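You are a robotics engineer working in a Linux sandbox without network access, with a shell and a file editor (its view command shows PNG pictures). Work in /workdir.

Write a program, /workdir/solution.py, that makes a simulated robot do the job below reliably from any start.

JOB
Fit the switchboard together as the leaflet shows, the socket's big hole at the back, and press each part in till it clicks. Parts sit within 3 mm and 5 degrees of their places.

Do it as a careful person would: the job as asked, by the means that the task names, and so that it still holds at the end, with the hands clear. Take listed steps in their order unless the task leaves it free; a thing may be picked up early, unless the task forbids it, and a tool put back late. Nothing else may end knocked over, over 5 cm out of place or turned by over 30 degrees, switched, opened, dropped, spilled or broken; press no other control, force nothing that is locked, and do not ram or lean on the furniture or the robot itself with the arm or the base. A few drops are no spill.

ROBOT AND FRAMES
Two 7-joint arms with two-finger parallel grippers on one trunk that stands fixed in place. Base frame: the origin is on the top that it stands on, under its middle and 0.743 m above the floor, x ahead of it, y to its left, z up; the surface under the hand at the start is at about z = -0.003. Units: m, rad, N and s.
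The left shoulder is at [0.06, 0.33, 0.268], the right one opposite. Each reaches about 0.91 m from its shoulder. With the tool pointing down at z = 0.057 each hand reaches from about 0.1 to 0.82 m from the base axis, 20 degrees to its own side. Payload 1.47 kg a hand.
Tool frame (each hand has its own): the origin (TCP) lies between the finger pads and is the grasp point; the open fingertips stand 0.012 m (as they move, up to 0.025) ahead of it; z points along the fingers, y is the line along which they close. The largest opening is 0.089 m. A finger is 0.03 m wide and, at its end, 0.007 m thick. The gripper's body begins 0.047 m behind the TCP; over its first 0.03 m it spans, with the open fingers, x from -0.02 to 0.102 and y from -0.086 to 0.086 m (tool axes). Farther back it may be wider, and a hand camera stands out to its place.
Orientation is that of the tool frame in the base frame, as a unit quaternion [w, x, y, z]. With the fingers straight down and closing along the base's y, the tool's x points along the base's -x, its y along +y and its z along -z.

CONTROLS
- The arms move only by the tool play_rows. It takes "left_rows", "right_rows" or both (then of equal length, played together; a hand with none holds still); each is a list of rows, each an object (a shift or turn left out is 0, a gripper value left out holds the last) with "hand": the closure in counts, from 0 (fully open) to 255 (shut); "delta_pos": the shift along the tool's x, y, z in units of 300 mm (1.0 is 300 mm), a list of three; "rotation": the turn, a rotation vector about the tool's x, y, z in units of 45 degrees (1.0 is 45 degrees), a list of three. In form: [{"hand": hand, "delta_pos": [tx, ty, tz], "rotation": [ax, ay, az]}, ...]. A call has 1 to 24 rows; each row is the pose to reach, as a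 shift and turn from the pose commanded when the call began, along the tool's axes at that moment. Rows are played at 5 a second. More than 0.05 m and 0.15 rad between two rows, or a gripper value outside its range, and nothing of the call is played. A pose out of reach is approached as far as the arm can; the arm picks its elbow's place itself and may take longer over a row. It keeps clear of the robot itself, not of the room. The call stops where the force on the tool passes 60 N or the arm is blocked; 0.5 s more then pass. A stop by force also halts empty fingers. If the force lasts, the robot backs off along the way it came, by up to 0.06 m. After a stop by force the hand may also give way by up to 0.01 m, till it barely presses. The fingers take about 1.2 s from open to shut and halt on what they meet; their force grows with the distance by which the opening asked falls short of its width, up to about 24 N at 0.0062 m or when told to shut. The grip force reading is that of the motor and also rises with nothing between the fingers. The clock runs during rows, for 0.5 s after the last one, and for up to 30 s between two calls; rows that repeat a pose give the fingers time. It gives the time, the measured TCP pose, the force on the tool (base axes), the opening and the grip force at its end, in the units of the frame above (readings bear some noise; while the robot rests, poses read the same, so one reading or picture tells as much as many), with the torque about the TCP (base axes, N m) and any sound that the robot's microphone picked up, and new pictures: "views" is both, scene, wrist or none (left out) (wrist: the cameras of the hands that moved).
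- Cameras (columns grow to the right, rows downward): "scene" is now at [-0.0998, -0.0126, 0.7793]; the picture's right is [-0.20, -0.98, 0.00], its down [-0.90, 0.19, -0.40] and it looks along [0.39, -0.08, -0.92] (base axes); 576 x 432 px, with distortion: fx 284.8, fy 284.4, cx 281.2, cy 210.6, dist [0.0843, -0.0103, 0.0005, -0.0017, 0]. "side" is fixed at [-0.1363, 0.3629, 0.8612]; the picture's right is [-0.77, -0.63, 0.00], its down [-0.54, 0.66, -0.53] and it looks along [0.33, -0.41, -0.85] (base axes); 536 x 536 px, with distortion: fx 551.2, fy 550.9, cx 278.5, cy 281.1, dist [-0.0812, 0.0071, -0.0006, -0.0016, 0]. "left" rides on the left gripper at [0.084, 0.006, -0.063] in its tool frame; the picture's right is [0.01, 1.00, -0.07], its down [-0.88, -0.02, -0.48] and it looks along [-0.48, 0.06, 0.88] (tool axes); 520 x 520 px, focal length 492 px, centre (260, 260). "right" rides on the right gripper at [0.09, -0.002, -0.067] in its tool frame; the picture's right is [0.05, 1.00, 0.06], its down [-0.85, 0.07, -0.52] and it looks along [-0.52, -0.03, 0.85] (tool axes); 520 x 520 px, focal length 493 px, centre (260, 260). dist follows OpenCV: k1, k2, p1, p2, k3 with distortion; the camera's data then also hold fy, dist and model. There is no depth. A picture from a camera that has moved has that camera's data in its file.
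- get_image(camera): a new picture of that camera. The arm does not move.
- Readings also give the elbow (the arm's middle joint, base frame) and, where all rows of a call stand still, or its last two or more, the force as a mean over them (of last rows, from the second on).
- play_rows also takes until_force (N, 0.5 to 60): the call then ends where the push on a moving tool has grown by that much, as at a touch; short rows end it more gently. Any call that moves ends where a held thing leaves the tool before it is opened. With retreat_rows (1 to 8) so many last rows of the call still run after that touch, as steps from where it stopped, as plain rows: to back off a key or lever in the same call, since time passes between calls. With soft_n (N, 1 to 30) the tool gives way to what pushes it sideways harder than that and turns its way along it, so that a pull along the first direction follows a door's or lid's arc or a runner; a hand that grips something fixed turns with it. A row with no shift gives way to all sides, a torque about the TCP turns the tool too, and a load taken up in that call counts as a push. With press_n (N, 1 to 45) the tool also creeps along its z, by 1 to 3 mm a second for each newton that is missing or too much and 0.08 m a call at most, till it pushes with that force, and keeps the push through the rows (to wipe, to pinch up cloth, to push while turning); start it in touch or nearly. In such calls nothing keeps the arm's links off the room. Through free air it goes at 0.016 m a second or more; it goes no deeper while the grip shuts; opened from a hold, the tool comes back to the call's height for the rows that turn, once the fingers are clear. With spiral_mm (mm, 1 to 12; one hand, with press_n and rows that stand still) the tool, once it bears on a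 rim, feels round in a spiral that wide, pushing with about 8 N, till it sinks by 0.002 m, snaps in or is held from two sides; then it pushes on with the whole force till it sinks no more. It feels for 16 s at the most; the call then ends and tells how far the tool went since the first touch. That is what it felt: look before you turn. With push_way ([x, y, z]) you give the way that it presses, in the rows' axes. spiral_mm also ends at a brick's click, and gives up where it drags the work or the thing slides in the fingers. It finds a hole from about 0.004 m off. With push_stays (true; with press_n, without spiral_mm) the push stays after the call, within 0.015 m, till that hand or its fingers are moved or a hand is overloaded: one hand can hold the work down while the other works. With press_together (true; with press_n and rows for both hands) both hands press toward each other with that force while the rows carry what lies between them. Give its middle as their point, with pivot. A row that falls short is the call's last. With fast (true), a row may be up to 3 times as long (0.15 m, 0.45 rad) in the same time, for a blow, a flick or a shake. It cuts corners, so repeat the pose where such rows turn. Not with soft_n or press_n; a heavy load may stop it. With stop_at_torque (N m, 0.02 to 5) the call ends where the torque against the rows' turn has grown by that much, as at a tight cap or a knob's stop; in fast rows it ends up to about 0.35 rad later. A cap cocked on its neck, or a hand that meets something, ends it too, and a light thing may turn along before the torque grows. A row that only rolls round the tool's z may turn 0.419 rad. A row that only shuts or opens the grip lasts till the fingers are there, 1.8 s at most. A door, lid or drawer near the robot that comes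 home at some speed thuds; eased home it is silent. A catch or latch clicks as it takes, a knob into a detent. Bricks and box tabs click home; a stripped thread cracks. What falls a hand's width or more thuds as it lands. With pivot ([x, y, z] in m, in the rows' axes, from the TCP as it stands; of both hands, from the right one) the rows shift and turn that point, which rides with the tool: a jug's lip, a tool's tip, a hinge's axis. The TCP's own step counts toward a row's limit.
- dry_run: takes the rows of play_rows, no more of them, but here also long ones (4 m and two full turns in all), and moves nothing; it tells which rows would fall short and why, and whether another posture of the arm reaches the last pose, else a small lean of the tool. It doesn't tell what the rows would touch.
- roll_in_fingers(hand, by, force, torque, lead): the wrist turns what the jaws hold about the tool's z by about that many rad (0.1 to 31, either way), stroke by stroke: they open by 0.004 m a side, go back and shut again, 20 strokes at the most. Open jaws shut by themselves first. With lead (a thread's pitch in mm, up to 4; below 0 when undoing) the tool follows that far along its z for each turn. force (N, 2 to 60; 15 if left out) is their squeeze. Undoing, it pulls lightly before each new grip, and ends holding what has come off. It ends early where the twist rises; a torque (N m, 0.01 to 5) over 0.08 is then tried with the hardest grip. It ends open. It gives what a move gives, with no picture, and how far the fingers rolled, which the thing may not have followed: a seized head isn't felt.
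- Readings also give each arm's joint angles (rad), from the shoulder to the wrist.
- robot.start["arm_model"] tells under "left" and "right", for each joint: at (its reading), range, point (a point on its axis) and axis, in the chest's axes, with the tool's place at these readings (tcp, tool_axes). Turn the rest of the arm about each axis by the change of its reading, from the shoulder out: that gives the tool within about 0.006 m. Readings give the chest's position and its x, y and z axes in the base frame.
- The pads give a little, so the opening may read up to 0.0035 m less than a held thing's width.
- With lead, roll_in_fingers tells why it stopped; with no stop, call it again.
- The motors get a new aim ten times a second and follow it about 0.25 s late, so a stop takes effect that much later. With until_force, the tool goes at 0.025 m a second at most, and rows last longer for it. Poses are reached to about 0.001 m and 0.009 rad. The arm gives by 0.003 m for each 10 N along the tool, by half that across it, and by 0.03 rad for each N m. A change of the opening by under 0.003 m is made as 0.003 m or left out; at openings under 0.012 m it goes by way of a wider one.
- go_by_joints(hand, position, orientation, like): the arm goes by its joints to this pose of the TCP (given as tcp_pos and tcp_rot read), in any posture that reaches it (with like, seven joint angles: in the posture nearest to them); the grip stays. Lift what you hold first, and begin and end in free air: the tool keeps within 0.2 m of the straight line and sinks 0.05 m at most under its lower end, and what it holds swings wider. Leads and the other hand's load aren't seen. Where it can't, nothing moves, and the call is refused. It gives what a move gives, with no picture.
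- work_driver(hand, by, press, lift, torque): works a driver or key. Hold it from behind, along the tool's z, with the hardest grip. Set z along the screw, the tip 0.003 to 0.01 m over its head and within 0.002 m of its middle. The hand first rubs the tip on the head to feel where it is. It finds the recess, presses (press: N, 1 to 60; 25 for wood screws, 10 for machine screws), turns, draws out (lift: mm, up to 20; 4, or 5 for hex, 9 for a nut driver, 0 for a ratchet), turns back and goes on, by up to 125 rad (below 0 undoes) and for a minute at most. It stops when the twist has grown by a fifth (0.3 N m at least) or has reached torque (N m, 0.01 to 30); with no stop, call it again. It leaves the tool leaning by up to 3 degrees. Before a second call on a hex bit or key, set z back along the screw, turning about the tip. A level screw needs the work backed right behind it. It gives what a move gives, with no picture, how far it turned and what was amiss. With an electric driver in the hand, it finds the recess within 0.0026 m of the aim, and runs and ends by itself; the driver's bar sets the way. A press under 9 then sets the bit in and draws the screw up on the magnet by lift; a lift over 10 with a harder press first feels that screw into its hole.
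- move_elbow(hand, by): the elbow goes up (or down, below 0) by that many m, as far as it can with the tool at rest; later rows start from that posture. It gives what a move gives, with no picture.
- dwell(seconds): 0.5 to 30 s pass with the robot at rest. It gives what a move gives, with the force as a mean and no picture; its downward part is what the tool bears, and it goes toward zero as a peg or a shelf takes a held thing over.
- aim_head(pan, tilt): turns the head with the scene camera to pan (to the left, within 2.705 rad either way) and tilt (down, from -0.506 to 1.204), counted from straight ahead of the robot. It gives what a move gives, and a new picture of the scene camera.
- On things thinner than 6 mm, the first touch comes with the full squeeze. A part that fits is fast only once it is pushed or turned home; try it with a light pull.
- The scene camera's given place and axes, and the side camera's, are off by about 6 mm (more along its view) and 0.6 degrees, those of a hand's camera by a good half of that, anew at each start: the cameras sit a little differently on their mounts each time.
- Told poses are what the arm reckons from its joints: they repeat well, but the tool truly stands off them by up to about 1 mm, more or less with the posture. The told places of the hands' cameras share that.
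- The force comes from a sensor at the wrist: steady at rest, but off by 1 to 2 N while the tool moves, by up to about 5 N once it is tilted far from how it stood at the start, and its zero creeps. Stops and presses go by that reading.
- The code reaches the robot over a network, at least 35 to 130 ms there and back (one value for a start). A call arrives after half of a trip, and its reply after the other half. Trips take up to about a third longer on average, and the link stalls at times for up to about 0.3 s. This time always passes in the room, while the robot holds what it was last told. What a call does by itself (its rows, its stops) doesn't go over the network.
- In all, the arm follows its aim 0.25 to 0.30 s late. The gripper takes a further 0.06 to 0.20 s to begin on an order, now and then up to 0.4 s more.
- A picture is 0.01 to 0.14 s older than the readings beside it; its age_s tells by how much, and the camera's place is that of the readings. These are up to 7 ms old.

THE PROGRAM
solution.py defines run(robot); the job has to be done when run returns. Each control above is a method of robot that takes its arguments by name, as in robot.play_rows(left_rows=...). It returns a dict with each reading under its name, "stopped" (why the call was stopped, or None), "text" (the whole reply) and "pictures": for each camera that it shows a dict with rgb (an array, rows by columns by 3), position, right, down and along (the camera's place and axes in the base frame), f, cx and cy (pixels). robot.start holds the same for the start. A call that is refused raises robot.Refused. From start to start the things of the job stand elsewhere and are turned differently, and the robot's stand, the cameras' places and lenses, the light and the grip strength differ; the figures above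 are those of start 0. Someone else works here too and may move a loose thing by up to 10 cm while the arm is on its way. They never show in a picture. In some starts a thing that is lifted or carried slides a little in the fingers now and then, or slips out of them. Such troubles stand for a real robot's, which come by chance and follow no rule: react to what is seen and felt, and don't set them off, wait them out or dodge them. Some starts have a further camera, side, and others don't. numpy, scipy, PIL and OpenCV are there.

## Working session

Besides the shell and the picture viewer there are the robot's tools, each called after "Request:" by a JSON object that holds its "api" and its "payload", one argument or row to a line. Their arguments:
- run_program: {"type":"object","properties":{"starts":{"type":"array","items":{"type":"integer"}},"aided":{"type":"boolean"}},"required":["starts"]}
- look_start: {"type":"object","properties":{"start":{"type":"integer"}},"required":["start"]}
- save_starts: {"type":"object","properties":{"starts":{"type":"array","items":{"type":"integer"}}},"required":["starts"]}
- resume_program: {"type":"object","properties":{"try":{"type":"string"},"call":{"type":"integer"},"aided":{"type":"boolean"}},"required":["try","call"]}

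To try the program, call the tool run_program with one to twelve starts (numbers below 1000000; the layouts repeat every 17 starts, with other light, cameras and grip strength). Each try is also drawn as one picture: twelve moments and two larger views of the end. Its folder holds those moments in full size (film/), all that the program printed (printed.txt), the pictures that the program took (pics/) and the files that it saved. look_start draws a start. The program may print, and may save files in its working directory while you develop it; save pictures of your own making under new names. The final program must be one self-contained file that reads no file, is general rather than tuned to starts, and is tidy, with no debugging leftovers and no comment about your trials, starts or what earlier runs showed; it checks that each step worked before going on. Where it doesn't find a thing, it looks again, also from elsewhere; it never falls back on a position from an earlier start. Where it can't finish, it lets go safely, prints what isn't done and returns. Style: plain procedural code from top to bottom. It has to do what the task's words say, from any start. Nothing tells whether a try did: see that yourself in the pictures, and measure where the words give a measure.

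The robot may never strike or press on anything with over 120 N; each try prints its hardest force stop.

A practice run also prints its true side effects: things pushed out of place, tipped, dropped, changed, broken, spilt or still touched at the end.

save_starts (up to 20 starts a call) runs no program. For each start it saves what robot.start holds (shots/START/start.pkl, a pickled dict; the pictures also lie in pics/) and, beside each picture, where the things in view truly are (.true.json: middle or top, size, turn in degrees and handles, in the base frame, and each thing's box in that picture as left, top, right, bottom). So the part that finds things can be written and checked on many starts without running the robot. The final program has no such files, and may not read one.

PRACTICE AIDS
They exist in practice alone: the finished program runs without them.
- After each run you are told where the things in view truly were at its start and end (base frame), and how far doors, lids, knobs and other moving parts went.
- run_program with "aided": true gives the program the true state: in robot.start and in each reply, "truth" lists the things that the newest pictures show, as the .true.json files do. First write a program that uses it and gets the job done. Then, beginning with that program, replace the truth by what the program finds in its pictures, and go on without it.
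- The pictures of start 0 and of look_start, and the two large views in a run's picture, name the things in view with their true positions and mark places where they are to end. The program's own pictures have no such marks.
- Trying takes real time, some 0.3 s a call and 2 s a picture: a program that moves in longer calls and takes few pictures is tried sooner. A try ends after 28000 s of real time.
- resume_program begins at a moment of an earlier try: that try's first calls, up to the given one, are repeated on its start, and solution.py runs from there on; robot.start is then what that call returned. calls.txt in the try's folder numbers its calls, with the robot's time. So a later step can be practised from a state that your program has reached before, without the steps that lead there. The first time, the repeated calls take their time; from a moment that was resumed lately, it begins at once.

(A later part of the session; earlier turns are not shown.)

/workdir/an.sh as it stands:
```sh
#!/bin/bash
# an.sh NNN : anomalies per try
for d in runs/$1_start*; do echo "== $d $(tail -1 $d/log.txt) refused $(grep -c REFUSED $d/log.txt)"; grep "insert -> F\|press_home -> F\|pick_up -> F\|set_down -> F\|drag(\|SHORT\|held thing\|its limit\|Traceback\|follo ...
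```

Request:
{"api": "run_program", "payload": {
  "starts": [97,98,99,100,101,102,103,104,105,106,107,108]
}}

```text
start 97: the program ran to its end; ended at 636 s after 332 calls; force stops 0; side effects: none; picture: runs/034_start97/film.png
truly, at the start (base frame, m): switchboard back middle [0.191, -0.018, 0.011], turned -94.0 degrees; socket module middle [0.328, -0.213, 0.01], turned 144.0 degrees; switch module middle [0.22, 0.145, 0.006], turned 55.0 degrees; switch module middle [0.195, -0.176, 0.006], turned 118.0 degrees; pilot light module middle [0.323, 0.154, 0.006], turned 6.0 degrees; dimmer module middle [0.083, 0.188, 0.007], turned 127.0 degrees; cover plate middle [0.334, -0.009, 0.0], turned 82.0 degrees; dimmer knob middle [0.131, 0.056, 0.003], turned -90.0 degrees; switchboard leaflet middle [0.512, -0.033, 0.123], turned -96.0 degrees; green ledger middle [0.413, 0.465, 0.066], turned -112.0 degrees; black ledger middle [0.283, -0.458, 0.018], turned -53.0 degrees
truly, at the end (base frame, m): switchboard back middle [0.191, -0.018, 0.011], turned -95.0 degrees; socket module middle [0.195, 0.029, 0.023], turned -94.0 degrees; switch module middle [0.19, -0.03, 0.023], turned -94.0 degrees; switch module middle [0.192, -0.006, 0.023], turned -95.0 degrees; pilot light module middle [0.188, -0.053, 0.023], turned -94.0 degrees; dimmer module middle [0.186, -0.077, 0.027], turned -94.0 degrees; cover plate middle [0.191, -0.018, 0.032], turned 86.0 degrees; dimmer knob middle [0.186, -0.077, 0.045], turned -9.0 degrees
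The switchboard is fitted together.

start 98: the program ran to its end; ended at 942 s after 469 calls; force stops 0; side effects: none; picture: runs/034_start98/film.png
truly, at the start (base frame, m): switchboard back middle [0.337, 0.533, 0.013], turned 58.0 degrees; socket module middle [0.475, 0.481, 0.012], turned 126.0 degrees; switch module middle [0.207, 0.283, 0.008], turned -32.0 degrees; switch module middle [0.495, 0.616, 0.008], turned 76.0 degrees; pilot light module middle [0.473, 0.385, 0.008], turned 153.0 degrees; dimmer module middle [0.375, 0.405, 0.009], turned 111.0 degrees; cover plate middle [0.26, 0.574, 0.002], turned 50.0 degrees; dimmer knob middle [0.507, 0.775, 0.005], turned 126.0 degrees; switchboard leaflet middle [0.136, 0.682, 0.128], turned 55.0 degrees
truly, at the end (base frame, m): switchboard back middle [0.346, 0.544, 0.013], turned 57.0 degrees; socket module middle [0.322, 0.508, 0.023], turned 57.0 degrees; switch module middle [0.34, 0.535, 0.024], turned 57.0 degrees; switch module middle [0.352, 0.554, 0.024], turned 57.0 degrees; pilot light module middle [0.364, 0.572, 0.024], turned 57.0 degrees; dimmer module middle [0.375, 0.59, 0.027], turned 57.0 degrees; cover plate middle [0.346, 0.544, 0.032], turned -123.0 degrees; dimmer knob middle [0.375, 0.59, 0.044], turned 154.0 degrees
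The switchboard is fitted together.

start 99: the program ran to its end; ended at 685 s after 356 calls; force stops 1, the hardest at 65 N; side effects: none; picture: runs/034_start99/film.png
truly, at the start (base frame, m): switchboard back middle [0.162, -0.071, 0.012], turned -79.0 degrees; socket module middle [0.273, -0.283, 0.011], turned -115.0 degrees; switch module middle [0.308, -0.1, 0.007], turned 140.0 degrees; switch module middle [0.281, -0.166, 0.007], turned -78.0 degrees; pilot light module middle [0.187, 0.086, 0.007], turned -9.0 degrees; dimmer module middle [0.237, 0.286, 0.008], turned 134.0 degrees; cover plate middle [0.326, 0.04, 0.001], turned -90.0 degrees; dimmer knob middle [0.174, -0.202, 0.004], turned -95.0 degrees; switchboard leaflet middle [0.508, 0.023, 0.137], turned -90.0 degrees; black ledger middle [0.379, -0.473, 0.075], turned 75.0 degrees
truly, at the end (base frame, m): switchboard back middle [0.163, -0.078, 0.012], turned -79.0 degrees; socket module middle [0.155, -0.035, 0.022], turned -79.0 degrees; switch module middle [0.161, -0.067, 0.023], turned -79.0 degrees; switch module middle [0.166, -0.088, 0.023], turned -79.0 degrees; pilot light module middle [0.169, -0.11, 0.023], turned -79.0 degrees; dimmer module middle [0.174, -0.131, 0.026], turned -79.0 degrees; cover plate middle [0.163, -0.078, 0.031], turned -78.0 degrees; dimmer knob middle [0.174, -0.131, 0.043], turned 66.0 degrees
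The switchboard is fitted together.

start 100: the program ran to its end; ended at 727 s after 385 calls; force stops 0; side effects: none; picture: runs/034_start100/film.png
truly, at the start (base frame, m): switchboard back middle [0.294, -0.071, 0.011], turned -24.0 degrees; socket module middle [0.276, -0.216, 0.01], turned 111.0 degrees; switch module middle [0.253, 0.112, 0.006], turned 5.0 degrees; switch module middle [0.459, -0.276, 0.006], turned -174.0 degrees; pilot light module middle [0.344, 0.062, 0.006], turned -102.0 degrees; dimmer module middle [0.468, 0.103, 0.006], turned 38.0 degrees; cover plate middle [0.468, -0.089, 0.0], turned -113.0 degrees; dimmer knob middle [0.364, -0.321, 0.002], turned 19.0 degrees; switchboard leaflet middle [0.65, -0.084, 0.127], turned -84.0 degrees; green ledger middle [0.432, 0.409, 0.02], turned -79.0 degrees; black ledger middle [0.467, -0.596, 0.102], turned -32.0 degrees
truly, at the end (base frame, m): switchboard back middle [0.298, -0.068, 0.011], turned -24.0 degrees; socket module middle [0.256, -0.049, 0.021], turned -24.0 degrees; switch module middle [0.287, -0.064, 0.022], turned -24.0 degrees; switch module middle [0.308, -0.073, 0.022], turned 156.0 degrees; pilot light module middle [0.328, -0.082, 0.022], turned -24.0 degrees; dimmer module middle [0.349, -0.091, 0.025], turned -24.0 degrees; cover plate middle [0.298, -0.068, 0.031], turned -24.0 degrees; dimmer knob middle [0.349, -0.091, 0.043], turned -61.0 degrees
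The switchboard is fitted together.

start 101: the program ran to its end; ended at 641 s after 315 calls; force stops 0; side effects: none; picture: runs/034_start101/film.png
truly, at the start (base frame, m): switchboard back middle [0.19, 0.095, 0.006], turned -93.0 degrees; socket module middle [0.069, 0.079, 0.005], turned 114.0 degrees; switch module middle [0.082, -0.076, 0.001], turned -135.0 degrees; switch module middle [0.157, -0.149, 0.001], turned 111.0 degrees; pilot light module middle [0.242, 0.325, 0.001], turned 152.0 degrees; dimmer module middle [0.166, 0.253, 0.002], turned 178.0 degrees; cover plate middle [0.281, 0.045, -0.005], turned -87.0 degrees; dimmer knob middle [0.344, -0.104, -0.002], turned -151.0 degrees; switchboard leaflet middle [0.525, 0.091, 0.114], turned -88.0 degrees; green ledger middle [0.369, 0.595, 0.015], turned -128.0 degrees
truly, at the end (base frame, m): switchboard back middle [0.189, 0.092, 0.006], turned -93.0 degrees; socket module middle [0.191, 0.137, 0.017], turned -93.0 degrees; switch module middle [0.189, 0.08, 0.018], turned -93.0 degrees; switch module middle [0.189, 0.103, 0.018], turned -93.0 degrees; pilot light module middle [0.186, 0.058, 0.018], turned -93.0 degrees; dimmer module middle [0.185, 0.035, 0.021], turned -93.0 degrees; cover plate middle [0.189, 0.092, 0.026], turned -94.0 degrees; dimmer knob middle [0.185, 0.035, 0.039], turned 87.0 degrees
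The switchboard is fitted together.

start 102: the program ran to its end; ended at 609 s after 327 calls; force stops 0; side effects: none; picture: runs/034_start102/film.png
truly, at the start (base frame, m): switchboard back middle [0.183, -0.093, 0.014], turned 93.0 degrees; socket module middle [0.046, -0.096, 0.013], turned -156.0 degrees; switch module middle [0.039, 0.151, 0.009], turned 133.0 degrees; switch module middle [0.254, -0.33, 0.009], turned 23.0 degrees; pilot light module middle [0.204, 0.102, 0.008], turned -133.0 degrees; dimmer module middle [0.248, 0.171, 0.009], turned -90.0 degrees; cover plate middle [0.287, -0.093, 0.002], turned -92.0 degrees; dimmer knob middle [0.338, -0.273, 0.005], turned -95.0 degrees; switchboard leaflet middle [0.509, -0.1, 0.132], turned -92.0 degrees; green ledger middle [0.355, 0.419, 0.021], turned -50.0 degrees
truly, at the end (base frame, m): switchboard back middle [0.183, -0.093, 0.014], turned 93.0 degrees; socket module middle [0.186, -0.142, 0.026], turned 93.0 degrees; switch module middle [0.182, -0.08, 0.027], turned 93.0 degrees; switch module middle [0.183, -0.105, 0.027], turned 94.0 degrees; pilot light module middle [0.181, -0.056, 0.026], turned 94.0 degrees; dimmer module middle [0.179, -0.031, 0.03], turned 93.0 degrees; cover plate middle [0.183, -0.093, 0.036], turned 94.0 degrees; dimmer knob middle [0.179, -0.031, 0.049], turned -5.0 degrees
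The switchboard is fitted together.

start 103: the program ran to its end; ended at 815 s after 417 calls; force stops 0; side effects: none; picture: runs/034_start103/film.png
truly, at the start (base frame, m): switchboard back middle [0.305, -0.21, 0.011], turned -73.0 degrees; socket module middle [0.19, -0.418, 0.01], turned -153.0 degrees; switch module middle [0.371, -0.057, 0.006], turned 77.0 degrees; switch module middle [0.433, -0.401, 0.006], turned 68.0 degrees; pilot light module middle [0.429, 0.047, 0.006], turned 171.0 degrees; dimmer module middle [0.262, 0.019, 0.006], turned -91.0 degrees; cover plate middle [0.414, -0.265, -0.001], turned -94.0 degrees; dimmer knob middle [0.262, -0.379, 0.002], turned -112.0 degrees; switchboard leaflet middle [0.591, -0.105, 0.128], turned -94.0 degrees; green ledger middle [0.396, 0.323, 0.021], turned -56.0 degrees; black ledger middle [0.32, -0.701, 0.021], turned -134.0 degrees
truly, at the end (base frame, m): switchboard back middle [0.304, -0.21, 0.011], turned -73.0 degrees; socket module middle [0.29, -0.165, 0.022], turned -73.0 degrees; switch module middle [0.307, -0.222, 0.023], turned 107.0 degrees; switch module middle [0.301, -0.199, 0.023], turned -73.0 degrees; pilot light module middle [0.314, -0.245, 0.023], turned -73.0 degrees; dimmer module middle [0.321, -0.268, 0.026], turned -73.0 degrees; cover plate middle [0.304, -0.21, 0.032], turned -73.0 degrees; dimmer knob middle [0.321, -0.268, 0.045], turned 143.0 degrees
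The switchboard is fitted together.

start 104: the program ran to its end; ended at 604 s after 321 calls; force stops 0; side effects: none; picture: runs/034_start104/film.png
truly, at the start (base frame, m): switchboard back middle [0.247, -0.265, 0.01], turned 104.0 degrees; socket module middle [0.231, 0.006, 0.009], turned 26.0 degrees; switch module middle [0.215, -0.068, 0.005], turned 47.0 degrees; switch module middle [0.44, -0.38, 0.005], turned 50.0 degrees; pilot light module middle [0.26, 0.133, 0.005], turned -129.0 degrees; dimmer module middle [0.407, 0.056, 0.005], turned 76.0 degrees; cover plate middle [0.339, -0.095, -0.001], turned -103.0 degrees; dimmer knob middle [0.448, -0.219, 0.001], turned 136.0 degrees; switchboard leaflet middle [0.563, 0.003, 0.125], turned -90.0 degrees; black ledger middle [0.449, -0.565, 0.064], turned -39.0 degrees
truly, at the end (base frame, m): switchboard back middle [0.246, -0.263, 0.01], turned 104.0 degrees; socket module middle [0.257, -0.308, 0.021], turned 104.0 degrees; switch module middle [0.248, -0.274, 0.022], turned 104.0 degrees; switch module middle [0.244, -0.252, 0.022], turned 104.0 degrees; pilot light module middle [0.237, -0.229, 0.022], turned 104.0 degrees; dimmer module middle [0.232, -0.206, 0.025], turned 104.0 degrees; cover plate middle [0.246, -0.263, 0.03], turned 104.0 degrees; dimmer knob middle [0.232, -0.206, 0.043], turned 177.0 degrees
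The switchboard is fitted together.

start 105: the program ran to its end; ended at 685 s after 380 calls; force stops 6, the hardest at 108 N; side effects: none; picture: runs/034_start105/film.png
truly, at the start (base frame, m): switchboard back middle [0.132, 0.152, 0.012], turned -90.0 degrees; socket module middle [0.24, -0.023, 0.011], turned -172.0 degrees; switch module middle [0.126, -0.097, 0.006], turned -107.0 degrees; switch module middle [0.248, -0.291, 0.006], turned -120.0 degrees; pilot light module middle [0.214, 0.139, 0.006], turned -147.0 degrees; dimmer module middle [0.203, -0.161, 0.007], turned 2.0 degrees; cover plate middle [0.355, -0.03, 0.0], turned -85.0 degrees; dimmer knob middle [0.05, -0.227, 0.003], turned -94.0 degrees; switchboard leaflet middle [0.514, -0.034, 0.139], turned -91.0 degrees; green ledger middle [0.355, 0.417, 0.021], turned -96.0 degrees
truly, at the end (base frame, m): switchboard back middle [0.132, 0.152, 0.012], turned -91.0 degrees; socket module middle [0.133, 0.2, 0.023], turned -90.0 degrees; switch module middle [0.132, 0.164, 0.024], turned -90.0 degrees; switch module middle [0.132, 0.14, 0.024], turned -90.0 degrees; pilot light module middle [0.132, 0.117, 0.024], turned -90.0 degrees; dimmer module middle [0.131, 0.093, 0.027], turned -90.0 degrees; cover plate middle [0.132, 0.152, 0.032], turned -90.0 degrees; dimmer knob middle [0.131, 0.093, 0.045], turned -9.0 degrees
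The switchboard is fitted together.

start 106: the program ran to its end; ended at 727 s after 381 calls; force stops 0; side effects: none; picture: runs/034_start106/film.png
truly, at the start (base frame, m): switchboard back middle [0.355, -0.196, 0.01], turned -94.0 degrees; socket module middle [0.263, -0.394, 0.009], turned 9.0 degrees; switch module middle [0.244, -0.257, 0.004], turned 119.0 degrees; switch module middle [0.176, -0.193, 0.004], turned 52.0 degrees; pilot light module middle [0.174, -0.008, 0.004], turned -42.0 degrees; dimmer module middle [0.339, -0.022, 0.005], turned 97.0 degrees; cover plate middle [0.506, -0.111, -0.002], turned 93.0 degrees; dimmer knob middle [0.262, -0.298, 0.001], turned -29.0 degrees; switchboard leaflet middle [0.666, -0.31, 0.121], turned -93.0 degrees; black ledger middle [0.449, -0.767, 0.017], turned -103.0 degrees
truly, at the end (base frame, m): switchboard back middle [0.355, -0.196, 0.01], turned -94.0 degrees; socket module middle [0.358, -0.147, 0.021], turned -94.0 degrees; switch module middle [0.355, -0.184, 0.022], turned -94.0 degrees; switch module middle [0.353, -0.208, 0.022], turned -94.0 degrees; pilot light module middle [0.352, -0.233, 0.022], turned -93.0 degrees; dimmer module middle [0.35, -0.257, 0.026], turned -94.0 degrees; cover plate middle [0.355, -0.196, 0.031], turned 86.0 degrees; dimmer knob middle [0.35, -0.257, 0.045], turned -144.0 degrees
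The switchboard is fitted together.

start 107: the program ran to its end; ended at 731 s after 383 calls; force stops 0; side effects: none; picture: runs/034_start107/film.png
truly, at the start (base frame, m): switchboard back middle [0.286, -0.099, 0.007], turned -156.0 degrees; socket module middle [0.218, 0.153, 0.006], turned -157.0 degrees; switch module middle [0.099, 0.165, 0.002], turned -77.0 degrees; switch module middle [0.418, -0.025, 0.002], turned 73.0 degrees; pilot light module middle [0.437, -0.096, 0.002], turned -95.0 degrees; dimmer module middle [0.253, 0.065, 0.003], turned -99.0 degrees; cover plate middle [0.295, -0.253, -0.004], turned 10.0 degrees; dimmer knob middle [0.299, -0.326, -0.001], turned -151.0 degrees; switchboard leaflet middle [0.57, 0.032, 0.121], turned -87.0 degrees; black ledger middle [0.389, -0.432, 0.017], turned -72.0 degrees
truly, at the end (base frame, m): switchboard back middle [0.286, -0.099, 0.007], turned -156.0 degrees; socket module middle [0.328, -0.081, 0.018], turned -156.0 degrees; switch module middle [0.276, -0.103, 0.019], turned -156.0 degrees; switch module middle [0.297, -0.095, 0.019], turned -156.0 degrees; pilot light module middle [0.255, -0.112, 0.019], turned -156.0 degrees; dimmer module middle [0.234, -0.122, 0.022], turned -156.0 degrees; cover plate middle [0.286, -0.099, 0.027], turned 24.0 degrees; dimmer knob middle [0.234, -0.122, 0.04], turned 53.0 degrees
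The switchboard is fitted together.

start 108: the program ran to its end; ended at 693 s after 365 calls; force stops 0; side effects: none; picture: runs/034_start108/film.png
truly, at the start (base frame, m): switchboard back middle [0.24, -0.142, 0.008], turned -82.0 degrees; socket module middle [0.187, -0.372, 0.007], turned 27.0 degrees; switch module middle [0.408, 0.096, 0.002], turned -85.0 degrees; switch module middle [0.416, -0.327, 0.002], turned 135.0 degrees; pilot light module middle [0.119, -0.161, 0.002], turned 161.0 degrees; dimmer module middle [0.209, 0.025, 0.003], turned 70.0 degrees; cover plate middle [0.326, -0.054, -0.004], turned -85.0 degrees; dimmer knob middle [0.208, -0.279, -0.001], turned -1.0 degrees; switchboard leaflet middle [0.574, -0.065, 0.118], turned -80.0 degrees; black ledger middle [0.437, -0.618, 0.015], turned -87.0 degrees
truly, at the end (base frame, m): switchboard back middle [0.243, -0.145, 0.008], turned -82.0 degrees; socket module middle [0.237, -0.097, 0.019], turned -82.0 degrees; switch module middle [0.241, -0.133, 0.02], turned -82.0 degrees; switch module middle [0.244, -0.157, 0.02], turned -82.0 degrees; pilot light module middle [0.248, -0.18, 0.02], turned -82.0 degrees; dimmer module middle [0.251, -0.204, 0.023], turned -82.0 degrees; cover plate middle [0.243, -0.145, 0.029], turned -82.0 degrees; dimmer knob middle [0.251, -0.204, 0.042], turned -139.0 degrees
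The switchboard is fitted together.
```

```bash
cd /workdir && ./an.sh 034 110 12; grep -n "!" runs/034_start105/log.txt | grep -v "until_force\|spiral" | sed 's/  */ /g' | cut -c1-200
```

```text
== runs/034_start100 [385 726] real 816 cpu 113 refused 1
[59 143] pick_up F;[152 315] ! go_by_joints {} stopped (right hand): the held thing left the tool [0.3733, -0.2332, 0.0745] [0.3,;[152 315] set_down F;[207 409] insert F;[232 447] insert F;[271 516] !  {}  3 (right hand): the held thing left [0.3297, -0.0888, 0.0824] [0.3, 0.2, -0.2] 0.0152 ;[340 636] !  {}  1 (right hand): the held thing left [0.2944, -0.072, 0.0602] [1.1, 1.0, 1.8] 0.0405 ;[340 636] bear 26 [-0.3 -2.3 1.8] F [1. 1. 2.] gap 40.5 the held thing left the tool; the commanded pose is no;[342 642] !  {}  7 (right hand): the held thing left snap [0.2931, -0.0729, 0.0583] [-1.2, -1.5, 6.1] 0.0449 ;[342 642] bear 43 [-1.1 -3.6 -0.1] F [-0. -2. 6.] gap 44.9 * the held thing left the tool; the commanded pose ;
== runs/034_start101 [315 641] real 740 cpu 100 refused 0

== runs/034_start102 [327 609] real 729 cpu 98 refused 1

== runs/034_start103 [417 815] real 856 cpu 123 refused 4
[50 130] pick_up F;[179 369] !  {}  4 (right hand): the held thing left [0.3795, -0.0908, 0.064] [-0.2, 0.4, 0.0] 0.0283 ;[180 370] pick_up F;[238 477] !  {}  3 (right hand): the held thing left [0.307, -0.2289, 0.084] [0.2, -0.1, 0.6] 0.0164 ;[326 644] !  {}  9 (right hand): the held thing left [0.3203, -0.2738, 0.0619] [-0.5, -0.1, 0.6] 0.0161 ;[326 644] bear -0 [-0. -2. -0.8] F [-0. -1. 1.] gap 16.1 the held thing left the tool; the commanded pose is n;[342 670] !  {}  5 (right hand): the held thing left [0.4137, -0.2656, 0.0689] [0.0, -0.1, -0.4] 0.0445 ;[343 670] pick_up F;[376 729] !  {}  5 (right hand): the held thing left snap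 [0.3007, -0.2113, 0.0599] [-1.2, -0.2, 3.4] 0.0437 ;[376 729] bear 26 [ 0.1 -2.7 -0. ] F [-0. -1. 3.] gap 43.7 * the held thing left the tool; the commanded pose ;
== runs/034_start104 [321 604] real 728 cpu 96 refused 2
[162 321] pick_up F;[282 534] !  {}  16 (left hand): the held thing left [0.2471, -0.263, 0.0588] [-0.1, -0.4, 0.4] 0.0456 ;[282 534] bear 0 [-0.3 -1.7 0.9] F [-0. 0. 0.] gap 45.6 the held thing left the tool; the commanded pose is no;
== runs/034_start105 [380 685] real 765 cpu 103 refused 0
[15 29] work_at F;[109 209] pick_up F;[162 298] insert F;
== runs/034_start106 [381 727] real 792 cpu 103 refused 1
[86 198] !  {}  3 (right hand): the held thing left [0.3571, -0.1458, 0.079] [-0.1, 0.0, 0.1] 0.0159 ;[126 270] !  {}  3 (right hand): the held thing left [0.3557, -0.1886, 0.0868] [0.1, 0.0, 0.3] 0.0164 ;[191 389] !  {}  3 (right hand): the held thing left [0.3496, -0.2156, 0.0821] [-0.5, 0.0, 0.0] 0.0156 ;[246 487] !  {}  3 (right hand): the held thing left [0.3477, -0.2403, 0.0817] [-0.2, 0.1, -0.1] 0.0156 ;[302 586] !  {}  3 (right hand): the held thing left [0.3451, -0.2645, 0.0774] [-0.1, -0.2, -0.1] 0.0156 ;[336 644] !  {}  4 (right hand): the held thing left snap [0.353, -0.1961, 0.0584] [-0.9, -1.6, 6.2] 0.0484 ;[336 644] bear 43 [ 0.7 -1.5 -1.4] F [ 2. -1. 6.] gap 48.4 * the held thing left the tool; the commanded pose ;
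== runs/034_start107 [383 731] real 803 cpu 113 refused 4
[96 207] pick_up F;[214 425] !  {}  3 (left hand): the held thing left [0.2702, -0.1068, 0.0812] [0.1, -0.1, -0.1] 0.0165 ;[260 508] !  {}  17 (left hand): the held thing left [0.2485, -0.1145, 0.0593] [-0.4, 0.4, 1.5] 0.0157 ;[260 508] bear -0 [ 0.1 -1.3 -0.2] F [ 0. -1. 2.] gap 15.7 the held thing left the tool; the commanded pose is;
== runs/034_start108 [365 693] real 800 cpu 100 refused 5
[79 180] !  {}  9 (left hand): the held thing left [0.2328, -0.0944, 0.0594] [0.4, 1.9, 5.9] 0.0115 ;[79 180] bear 0 [-0.8 -1. 0.2] F [-2. 1. 6.] gap 11.5 the held thing left the tool; the commanded pose is now;[318 605] !  {}  4 (right hand): the held thing left [0.241, -0.1476, 0.0579] [-0.8, -1.5, 5.8] 0.0445 ;[318 605] bear 35 [ 1. -1.8 1.3] F [ 1. -1. 6.] gap 44.5 the held thing left the tool; the commanded pose is n;[320 610] !  {}  3 (right hand): the held thing left snap [0.2397, -0.1485, 0.0566] [-2.6, -4.9, 15.6] 0.0448 ;[320 610] bear 50 [ 1.8 -3.2 -0. ] F [ 4. -3. 16.] gap 44.8 * the held thing left the tool; the commanded pose;
== runs/034_start97 [332 636] real 753 cpu 108 refused 2
[114 254] !  {}  11 (left hand): the held thing left [0.1922, -0.0097, 0.0644] [0.1, 0.7, 0.7] 0.0155 ;[114 254] bear -0 [-1.5 0.5 -0.5] F [-1. 0. 1.] gap 15.5 the held thing left the tool; the commanded pose is n;[292 568] !  {}  14 (right hand): the held thing lef [0.1929, -0.018, 0.0601] [-0.1, -0.9, 1.0] 0.0465 ;[292 568] bear 0 [-0. 1.8 0.3] F [ 1. -0. 1.] gap 46.5 the held thing left the tool; the commanded pose is now;
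== runs/034_start98 [469 942] real 1071 cpu 207 refused 2
[173 397] !  {}  4 (left hand): the held thing left snap [0.3348, 0.5291, 0.0637] [-1.0, -1.2, 4.1] 0.0128 ;[173 397] bear 35 [-4. 1.2 -0.3] F [-2. 0. 4.] gap 12.8 * the held thing left the tool; the commanded pose is ;[313 663] press_home F;[321 678] press_home F;[369 773] press_home F;[377 787] press_home F;
== runs/034_start99 [356 685] real 824 cpu 112 refused 3
[151 310] !  {}  4 (left hand): the held thing left snap [0.1614, -0.0662, 0.0633] [-0.5, 2.7, 9.3] 0.0224 ;[151 310] bear 43 [-2. 0. 0.3] F [-3. 0. 9.] gap 22.4 * the held thing left the tool; the commanded pose is no;[271 518] bear 35 [-1.1 0.1 0.4] F [-1. -0. 1.] gap 15.7 * the force on the tool passed its limit at 65 N;[313 606] !  {}  3 (right hand): the held thing left [0.1634, -0.0791, 0.0791] [0.0, -0.3, 0.0] 0.042 ;
2:[4 7] ! go_by_joints {} stopped (left hand): the force on the tool passed [0.6136, 0.2983, 0.5575] [-3.5, 0.0, -0.6] 0.0893 
3:[5 8] ! go_by_joints {} stopped (left hand): the force on the tool passed [0.6164, 0.3005, 0.5652] [-2.5, -1.4, 0.9] 0.0828 
4:[6 9] ! go_by_joints {} stopped (left hand): the force on the tool passed [0.6185, 0.3006, 0.5701] [-3.9, -1.3, -1.5] 0.0806 
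7:[13 26] ! go_by_joints {} stopped (left hand): the force on the tool passed [0.6164, 0.2791, 0.5313] [-50.5, -24.0, -4.0] 0.067 
8:[14 28] ! go_by_joints {} stopped (left hand): the force on the tool passed [0.6188, 0.269, 0.5409] [-7.9, -1.1, 7.6] 0.0778 
9:[15 29] ! go_by_joints {} stopped (left hand): the force on the tool passed [0.6158, 0.2651, 0.5176] [-2.2, -1.6, -0.1] 0.0767 
53:[76 154] ! play_rows {} snap [0.1319, 0.1981, 0.0629] [-1.1, 0.4, 12.9] 0.0166 
114:[141 266] ! play_rows {} snap [0.1315, 0.1562, 0.0645] [1.1, 2.6, 15.8] 0.0166 
171:[201 366] ! play_rows {} snap [0.1307, 0.1319, 0.0647] [0.9, 2.6, 15.2] 0.0166 
220:[256 456] ! play_rows {} snap [0.1306, 0.1081, 0.0654] [-0.9, 2.9, 4.9] 0.0155 
255:[294 526] ! play_rows {} snap [0.129, 0.0929, 0.0622] [-0.8, -4.3, 20.4] 0.0155 
320:[372 670] ! play_rows {} snap [0.1308, 0.0967, 0.0757] [3.0, -2.4, 35.4] 0.0 
```

```bash
cd /workdir && head -30 runs/034_start105/log.txt | sed 's/  */ /g' | cut -c1-200; head -20 runs/034_start105/calls.txt | cut -c1-260; ls runs/034_start105/film runs/034_start105/pics | head -30
```

```text
[0 0] survey()
[4 7] ! go_by_joints {} stopped (left hand): the force on the tool passed [0.6136, 0.2983, 0.5575] [-3.5, 0.0, -0.6] 0.0893 
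[5 8] ! go_by_joints {} stopped (left hand): the force on the tool passed [0.6164, 0.3005, 0.5652] [-2.5, -1.4, 0.9] 0.0828 
[6 9] ! go_by_joints {} stopped (left hand): the force on the tool passed [0.6185, 0.3006, 0.5701] [-3.9, -1.3, -1.5] 0.0806 
[6 9] travel(left, [ 1.8 -0.3 0. 0.9 0. -0.6 0. ]) -> False
[12 22] search({}, 0.4500, 16)
[13 26] ! go_by_joints {} stopped (left hand): the force on the tool passed [0.6164, 0.2791, 0.5313] [-50.5, -24.0, -4.0] 0.067 
[14 28] ! go_by_joints {} stopped (left hand): the force on the tool passed [0.6188, 0.269, 0.5409] [-7.9, -1.1, 7.6] 0.0778 
[15 29] ! go_by_joints {} stopped (left hand): the force on the tool passed [0.6158, 0.2651, 0.5176] [-2.2, -1.6, -0.1] 0.0767 
[15 29] travel(left, [ 1.364 -0.639 0.047 2.453 -0.188 0.864 0.45 ]) -> False
[15 29] work_at(left, [ 1.364 -0.639 0.047 2.453 -0.188 0.864 0.45 ], 0.0888) -> False
[20 35] look([ 0.18 -0.11 -0.004], 0.4500, [4]) -> view3
[20 35] adopt boa:None soc:[ 0.242 -0.016]/0.88/0 swi:[ 0.127 -0.093]/0.91/82 swi:[ 0.252 -0.287]/0.87/82 pil:None dim:[ 0.205 -0.156]/0.85/82 cov:[ 0.358 -0.023]/0.93/0 kno:[ 0.051 -0.224]/0.62/0
[23 46] look([ 0.16 0.15 -0.004], 0.4500, [4]) -> view4
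[23 46] adopt boa:[0.129 0.156]/0.87/0 soc:[ 0.239 -0.02 ]/0.90/0 swi:[ 0.127 -0.093]/0.91/82 swi:[ 0.252 -0.287]/0.87/82 pil:[0.212 0.144]/0.83/82 dim:[ 0.205 -0.156]/0.85/82 cov:[ 0.358 -0.023]/0.93
[23 46] search -> True
[23 46] calibrate 2 ++ table -0.0002 scale 1.0030 [0.7 0.2 2.5] [0. 0. 0.]
[26 61] look([ 0.323 0.06 -0. ], 0.5500) -> view5
[26 61] true_up()
[29 67] look([0.131 0.153 0.016], 0.2200, [3], [1]) -> view6
[32 73] look([0.131 0.153 0.016], 0.2200, [3], [1]) -> view7
[35 78] look([0.131 0.153 0.016], 0.2200, [3], [1]) -> view8
[42 89] look([0.131 0.153 0.016], 0.2200, [3], [1]) -> view9
[46 94] look([0.131 0.153 0.016], 0.2200, [3], [1]) -> view10
[49 98] look([0.131 0.153 0.016], 0.2200, [3], [1]) -> view11
[49 98] calibrate 9 +++++++++ table -0.0047 scale 1.0011 [2. 0.9 7.9] [-2.7 -0.6 -4.6]
[49 98] true_up -> None
[50 110] survey -> True
[50 110] fit_part(socket)
[50 110] search({}, 0.3000, 5)
1 2.4 s play_rows
2 3.8 s play_rows
3 5.4 s go_by_joints
4 7.0 s go_by_joints
5 8.1 s go_by_joints
6 9.2 s go_by_joints
7 11.3 s go_by_joints
8 13.5 s go_by_joints
9 15.9 s go_by_joints
10 17.8 s aim_head
11 20.5 s aim_head
12 22.5 s aim_head
13 25.6 s go_by_joints
14 27.7 s go_by_joints
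15 28.9 s go_by_joints
16 30.9 s go_by_joints
17 32.8 s go_by_joints
18 34.0 s play_rows
19 35.1 s dwell
20 35.2 s get_image
runs/034_start105/film:
00_0s.png
01_21s.png
02_66s.png
03_91s.png
04_125s.png
05_158s.png
06_219s.png
07_277s.png
08_342s.png
09_426s.png
10_588s.png
11_685s.png

runs/034_start105/pics:
000_left.json
000_left.png
000_right.json
000_right.png
000_scene.json
000_scene.png
000_side.json
000_side.png
012_scene.json
012_scene.png
013_scene.json
013_scene.png
014_scene.json
014_scene.png
024_left.json
```

View /workdir/runs/034_start105/film.png

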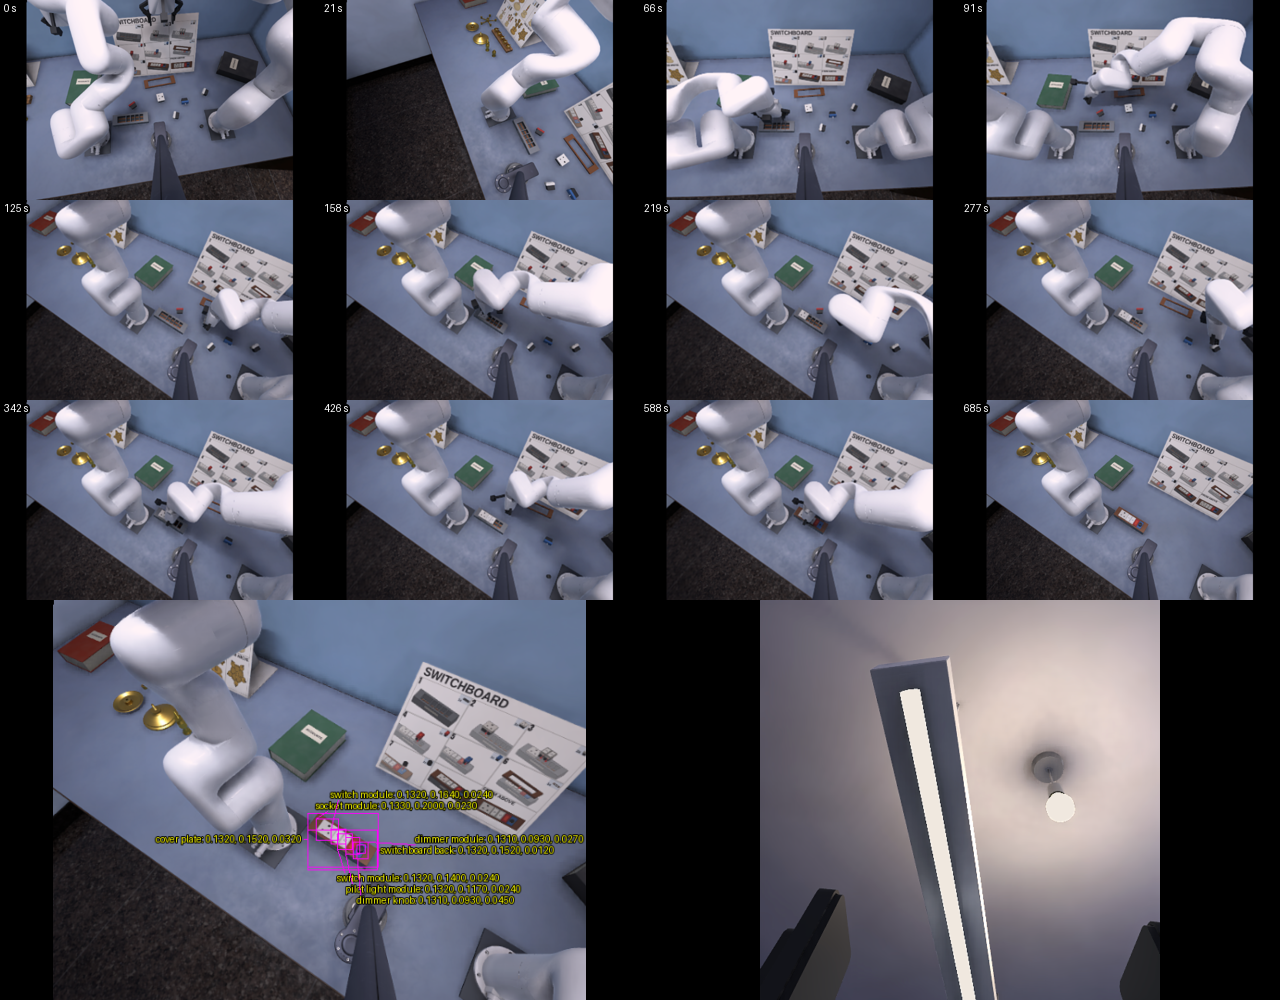

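```bash
cd /workdir && cat src/d_body.py src/i_room.py
```

```text
# ---------------------------------------------------------------- what is known of the world

world = {}


def begin(robot):
    start = robot.start
    world.clear()
    world.update(robot=robot, now=dict(start), table=-0.004, scale=1.0, parts=[], walls=[], leaflet=None,
                 room=None, heights=np.full(ROOM_CELLS[:2], TALLEST), views=[], clicks=0, barred=[],
                 random=np.random.default_rng(0), aim={}, mount={}, held=dict.fromkeys(HANDS),
                 fix={camera: np.eye(4) for camera in HANDS + ("scene",)})
    world["size doubt"] = 0.05
    for hand in HANDS:
        world["aim"][hand] = tool_pose(hand)
        world["mount"][hand] = inverse(tool_pose(hand)) @ told_pose(start["pictures"][hand])


def tool_pose(hand):
    now = world["now"]
    return frame(now[hand + "_tcp_pos"], Rotation.from_quat(np.roll(now[hand + "_tcp_rot"], -1)).as_rotvec())


def told_pose(picture):
    axes = np.c_[picture["right"], picture["down"], picture["along"]]
    return frame(picture["position"], Rotation.from_matrix(axes).as_rotvec())


def posture_now(hand):
    return np.array(world["now"][hand + "_joint angles"])


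def gap_now(hand):
    return world["now"][hand + "_finger_gap"]


def push_now(hand):
    return world["now"][hand + "_ft_force"][2]


# ---------------------------------------------------------------- the robot's bulk
# Balls (x, y, z, radius), written in mm in the links' frames.

def beads(*stops, step=40.0):
    """Balls strung along a path."""
    stops = np.array(stops, float)
    runs = [np.linspace(a, b, int(np.linalg.norm(b[:3] - a[:3]) / step) + 1, endpoint=False)
            for a, b in zip(stops, stops[1:])]
    return np.vstack(runs + [stops[-1:]]) * MM


FULL_GAP = 0.0888
FINGER_HALF_WIDTH = 0.015
LINK_BALLS = [
    beads((0, 0, -230, 50), (0, 0, -10, 52), (0, 30, 0, 52)),
    beads((0, 74, -10, 52), (0, 74, 120, 52), (0, 0, 110, 50), (0, 0, 190, 46)),
    beads((0, 0, -70, 45), (52, 18, 0, 50)),
    beads((0, -50, 0, 48), (-77, -48, 40, 48), (-77, -40, 90, 46), (-77, 0, 75, 48), (-77, 0, 170, 46)),
    beads((0, 0, -150, 44), (0, -48, -95, 40), (0, -48, -5, 42)),
    beads((0, 14, 0, 46), (-76, 8, 0, 48), (-76, 0, 40, 42), (-76, 0, 78, 42)),
]
GRIPPER_BALLS = np.vstack([beads((0, side * 16, -130, 36), (0, side * 24, -70, 30), step=25) for side in (-1, 1)]
                          + [beads((-37, 0, -100, 27)), beads((45, 0, -115, 12), (70, 0, -97, 12), step=20)])
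MAST_BALLS = np.vstack([beads((0, 0, 15, 54), (0, 0, 60, 40)), beads((-7, 0, 115, 21), (-165, 0, 720, 21), step=25),
                        beads((-150, 0, 800, 100))])
COLUMN_BALLS = np.vstack([beads((60, side * 330, 38, 50), (60, side * 330, 258, 52)) for side in (-1, 1)])
STAND_BOXES = [(frame([-0.018, 0, 0.1]), np.array([0.094, 0.028, 0.012]))] + [
    (frame([0.05, side * 0.33, 0]), np.array([0.085, 0.07, 0.008])) for side in (-1, 1)]
PARKED = np.array([1.8, -0.3, 0.0, 0.9, 0.0, -0.6, 0.0])
ROOM_CORNER, ROOM_CELL, ROOM_CELLS = np.array([-0.5, -1.15, 0.0]), 0.01, (145, 230, 45)
TALLEST = 0.29


def tip_reach(gap):
    """How far the fingertips stand ahead of the TCP."""
    return np.interp(gap, [0, 0.02, 0.04, 0.06, 0.075, FULL_GAP], [0.0243, 0.0252, 0.024, 0.021, 0.0172, 0.012])


def hand_balls(hand, gap):
    """The gripper with its camera and knuckles, and apart from them its fingers."""
    half, tip = gap / 2 / MM, tip_reach(gap) / MM
    knuckle = (np.interp(half, [0, 20, 44], [41, 61, 78]), np.interp(half, [0, 20, 44], [-38, -47, -66]))
    bulk = [GRIPPER_BALLS, np.r_[carry(world["mount"][hand], -0.013 * Z), 0.02]]
    fingers = []
    for side in (-1, 1):
        bulk.append(beads((0, side * 45, -80, 10), (0, side * knuckle[0], knuckle[1], 11),
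                          (0, side * (half + 11), tip - 46, 13), step=14))
        for x in (-1, 0, 1):
            fingers += [beads((11.5 * x, side * (half + 3.5), tip - 3.5, 4), (9 * x, side * (half + 7), tip - 14, 7),
                              (9 * x, side * (half + 8), tip - 40, 8), step=12)]
    return np.vstack(bulk), np.vstack(fingers)


def placed(poses, balls):
    """Balls carried along by each of the poses."""
    centres = balls[:, :3] @ poses[:, :3, :3].transpose(0, 2, 1) + poses[:, None, :3, 3]
    return np.concatenate([centres, np.broadcast_to(balls[:, 3:], centres.shape[:2] + (1,))], 2)


def arm_balls(hand, postures):
    return [placed(MIRROR[hand] @ poses, balls) for poses, balls in zip(link_frames(postures), LINK_BALLS)]


def ball_gaps(balls, others):
    a, b = balls[..., :3], others[..., :3]
    squares = (a ** 2).sum(-1)[..., None] + (b ** 2).sum(-1)[..., None, :] - 2 * a @ np.swapaxes(b, -1, -2)
    return (np.sqrt(np.abs(squares)) - balls[..., 3:] - others[..., None, :, 3]).min((1, 2))


def box_gaps(balls, boxes):
    gaps = np.ones(len(balls))
    for pose, half in boxes:
        outside = np.abs((balls[..., :3] - pose[:3, 3]) @ pose[:3, :3]) - half
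        gaps = np.minimum(gaps, (np.linalg.norm(outside.clip(0, None), axis=2) - balls[..., 3]).min(1))
    return gaps


def room_gaps(balls):
    """The distance to the walls, the leaflet and whatever else stands about."""
    centres, leaflet = balls[..., :3], world["leaflet"]
    gaps = centres[..., 2] - TALLEST
    if world["room"] is not None:
        cells = np.moveaxis((centres - ROOM_CORNER) / ROOM_CELL, -1, 0)
        gaps = np.maximum(gaps, ndimage.map_coordinates(world["room"], cells, order=1, mode="nearest"))
    for normal, offset in world["walls"]:
        gaps = np.minimum(gaps, offset - centres[..., :2] @ normal)
    if leaflet:
        tent = SHAPES["leaflet"]["solids"][0]
        beyond = carry(inverse(leaflet["pose"]), centres) @ tent["normals"].T - tent["offsets"] * leaflet["scale"]
        gaps = np.minimum(gaps, beyond.max(2) - 0.003)
    return (gaps - balls[..., 3]).min(1)


def size_of(part):
    return part.get("scale", world["scale"])


def part_box(part):
    corners = SHAPES[part["kind"]]["corners"] * size_of(part)
    return part["pose"] @ frame((corners.min(0) + corners.max(0)) / 2), np.ptp(corners, axis=0) / 2


def others_than(parts):
    """The other parts whose places are known and that no hand holds."""
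    skipped = [id(part) for part in parts] + [id(held["part"]) for held in world["held"].values() if held]
    return [part for part in world["parts"] if part["pose"] is not None and id(part) not in skipped]


def part_boxes(apart_from=()):
    return [part_box(part) for part in others_than(apart_from)]


def hand_clearance(hand, poses, gap, touching=()):
    """The room to spare round the hand at these tool poses; the fingers may touch the parts named."""
    bulk, fingers = (placed(poses, balls) for balls in hand_balls(hand, gap))
    from_bulk, from_fingers = (np.min([box_gaps(balls, part_boxes(touching) + STAND_BOXES), room_gaps(balls),
                                       ball_gaps(balls, MAST_BALLS)], axis=0) for balls in (bulk, fingers))
    over_table = (bulk[..., 2] - bulk[..., 3]).min(1) - world["table"]
    return np.min([over_table - 0.006, from_bulk - 0.004, 3 * from_fingers,
                   ball_gaps(bulk, COLUMN_BALLS) - 0.02, ball_gaps(fingers, COLUMN_BALLS) - 0.031], axis=0)


def arm_clearance(hand, postures, gap, other_posture):
    """The room to spare round the arm in these postures, and between the hand and the arms."""
    links, other = arm_balls(hand, postures), [link[0] for link in arm_balls(OTHER[hand], other_posture)]
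    bulk, fingers = (placed(tool_poses(hand, postures), balls) for balls in hand_balls(hand, gap))
    moving, outer = np.hstack(links[1:]), np.hstack(links[4:] + [bulk])
    whole = np.hstack([moving, bulk, fingers])
    return np.min([(moving[..., 2] - moving[..., 3]).min(1) - world["table"] - 0.05,
                   room_gaps(np.hstack(links[2:])) - 0.015, box_gaps(moving, STAND_BOXES[:1]) - 0.01,
                   ball_gaps(moving, MAST_BALLS) - 0.01,
                   ball_gaps(whole, np.vstack(other[:2])) - 0.015, ball_gaps(whole, np.vstack(other[2:])) - 0.06,
                   ball_gaps(outer, np.hstack(links[:2])) - 0.015, ball_gaps(fingers, links[1]) - 0.015,
                   ball_gaps(bulk, np.hstack(links[2:5])) - 0.01], axis=0)


# ---------------------------------------------------------------- mapping what stands about

def find_walls(views):
    """Lines along which a dark crease parts the table from a plain surface, as (normal, offset)."""
    ground = ground_points(ROOM_CELL).reshape(-1, 3)
    votes, looks = np.zeros((2, len(ground)))
    for view in views:
        light = cv2.GaussianBlur(view["tint"][..., 0], (0, 0), 1.2)
        crease = cv2.morphologyEx(light, cv2.MORPH_BLACKHAT, np.ones((15, 15)))
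        vote = ramp(crease, 0.07, 0.15) * (share_of(view["bare"], 15) > 0.25) - 0.7 * (view["bare"] & (crease < 0.05))
        pixels, seen = sight(view, ground)
        votes += seen * lookup(np.where(share_of(light < -0.65, 21) > 0.25, -0.12, vote), pixels)
        looks += seen
    ground, votes, walls = ground[:, :2], votes / np.maximum(looks, 1), []
    normals = [np.array([np.cos(angle), np.sin(angle)]) for angle in np.radians(np.arange(360))]
    while len(walls) < 4:
        lines = np.array([np.bincount((ground @ normal / 0.02).clip(0, 60).astype(int), votes, 61)[8:60]
                          for normal in normals])
        if lines.max() < 27:
            break
        direction, distance = np.unravel_index(lines.argmax(), lines.shape)
        walls.append((normals[direction], 0.02 * (distance + 8)))
        votes[ground @ walls[-1][0] > walls[-1][1] - 0.03] = 0
    return walls


def find_leaflet(views):
    """The wedge near the board that covers the most printed paper and the least bare table in the pictures."""
    random, rays = world["random"], []
    for view in views:
        light, eye = view["tint"][..., 0], camera_pose(view)[:3, 3]
        printed = (share_of(np.abs(cv2.Laplacian(light, -1)) > 0.08, 41) > 0.03) & (share_of(light > -0.1, 41) > 0.4)
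        worth = np.where(view["bare"], -2, np.where(printed & (view["tint"][..., 1] > 0.1), 1, -0.1))
        worth *= view["robot"] > 8
        pixels = random.random((1500, 2)) * light.shape[::-1]
        rays.append(np.c_[far_points(view, pixels), np.tile(eye, (1500, 1)), lookup(worth, pixels)])
    rays = random.permutation(np.vstack(rays))

    def wedge(x, y, yaw, scale):
        return {"kind": "leaflet", "pose": frame([x, y, world["table"]], yaw * Z), "scale": scale}

    def merit(guess, count):
        some = rays[:count]
        return (some[:, 6] * covered([wedge(*guess)], some[:, :3], some[:, 3:6])).mean() - 0.1 * (guess[3] - 1) ** 2

    offsets = random.uniform(-0.5, 0.5, (3000, 2))
    starts = [np.r_[foot_of(world["board"])[:2] + offset, heading(offset) + random.normal(-np.pi / 2, 0.6), 1]
              for offset in offsets]
    best = max(starts, key=lambda guess: merit(guess, 1500))
    for width in np.geomspace(1, 0.04, 30):
        trials = [best] + list(best + width * random.normal(0, [0.04, 0.04, 0.2, 0.06], (24, 4)))
        best = max(trials, key=lambda guess: merit(guess, int(2000 / width)))
    return wedge(*best) if merit(best, None) > 0.005 else None


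def by_the_robot(ground):
    """Which points of the table lie under the robot's feet or its mast, or right beside them."""
    from_feet = box_gaps(np.insert(ground.reshape(-1, 1, 3), 3, 0, axis=2), STAND_BOXES[1:]).reshape(ground.shape[:2])
    return (from_feet < 0.03) | (np.hypot(ground[..., 0] / 1.3, ground[..., 1]) < 0.09)


def map_room(views):
    """Note down to what height the pictures show each place to be free, the parts and the leaflet aside,
    and how far each point of the room is from what may stand there."""
    ground, levels, heights = ground_points(ROOM_CELL), np.arange(ROOM_CELLS[2]) * ROOM_CELL, world["heights"]
    heights[by_the_robot(ground)] = 0
    for view in views:
        image = view["bare"].astype(np.uint8)
        for part in others_than([]) + [world["leaflet"]] * bool(world["leaflet"]):
            if project(view, corners_of(part))[1].min() > 0.02:
                paint_hull(image, view, corners_of(part), 1, 5)
        image = cv2.morphologyEx(image, cv2.MORPH_CLOSE, np.ones((7, 7))) & (view["robot"] > 8)
        image = ndimage.binary_erosion(image, iterations=2 if view["camera"] in HANDS else 3)
        for level in levels:
            taken = heights > level
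            pixels, seen = sight(view, ground[taken] + level * Z)
            heights[taken] = np.where(seen & lookup(image, pixels), level, heights[taken])
    free = levels >= ndimage.grey_opening(heights, (2, 2))[..., None]
    world["room"] = (ndimage.distance_transform_edt(free) - 0.8) * ROOM_CELL
```

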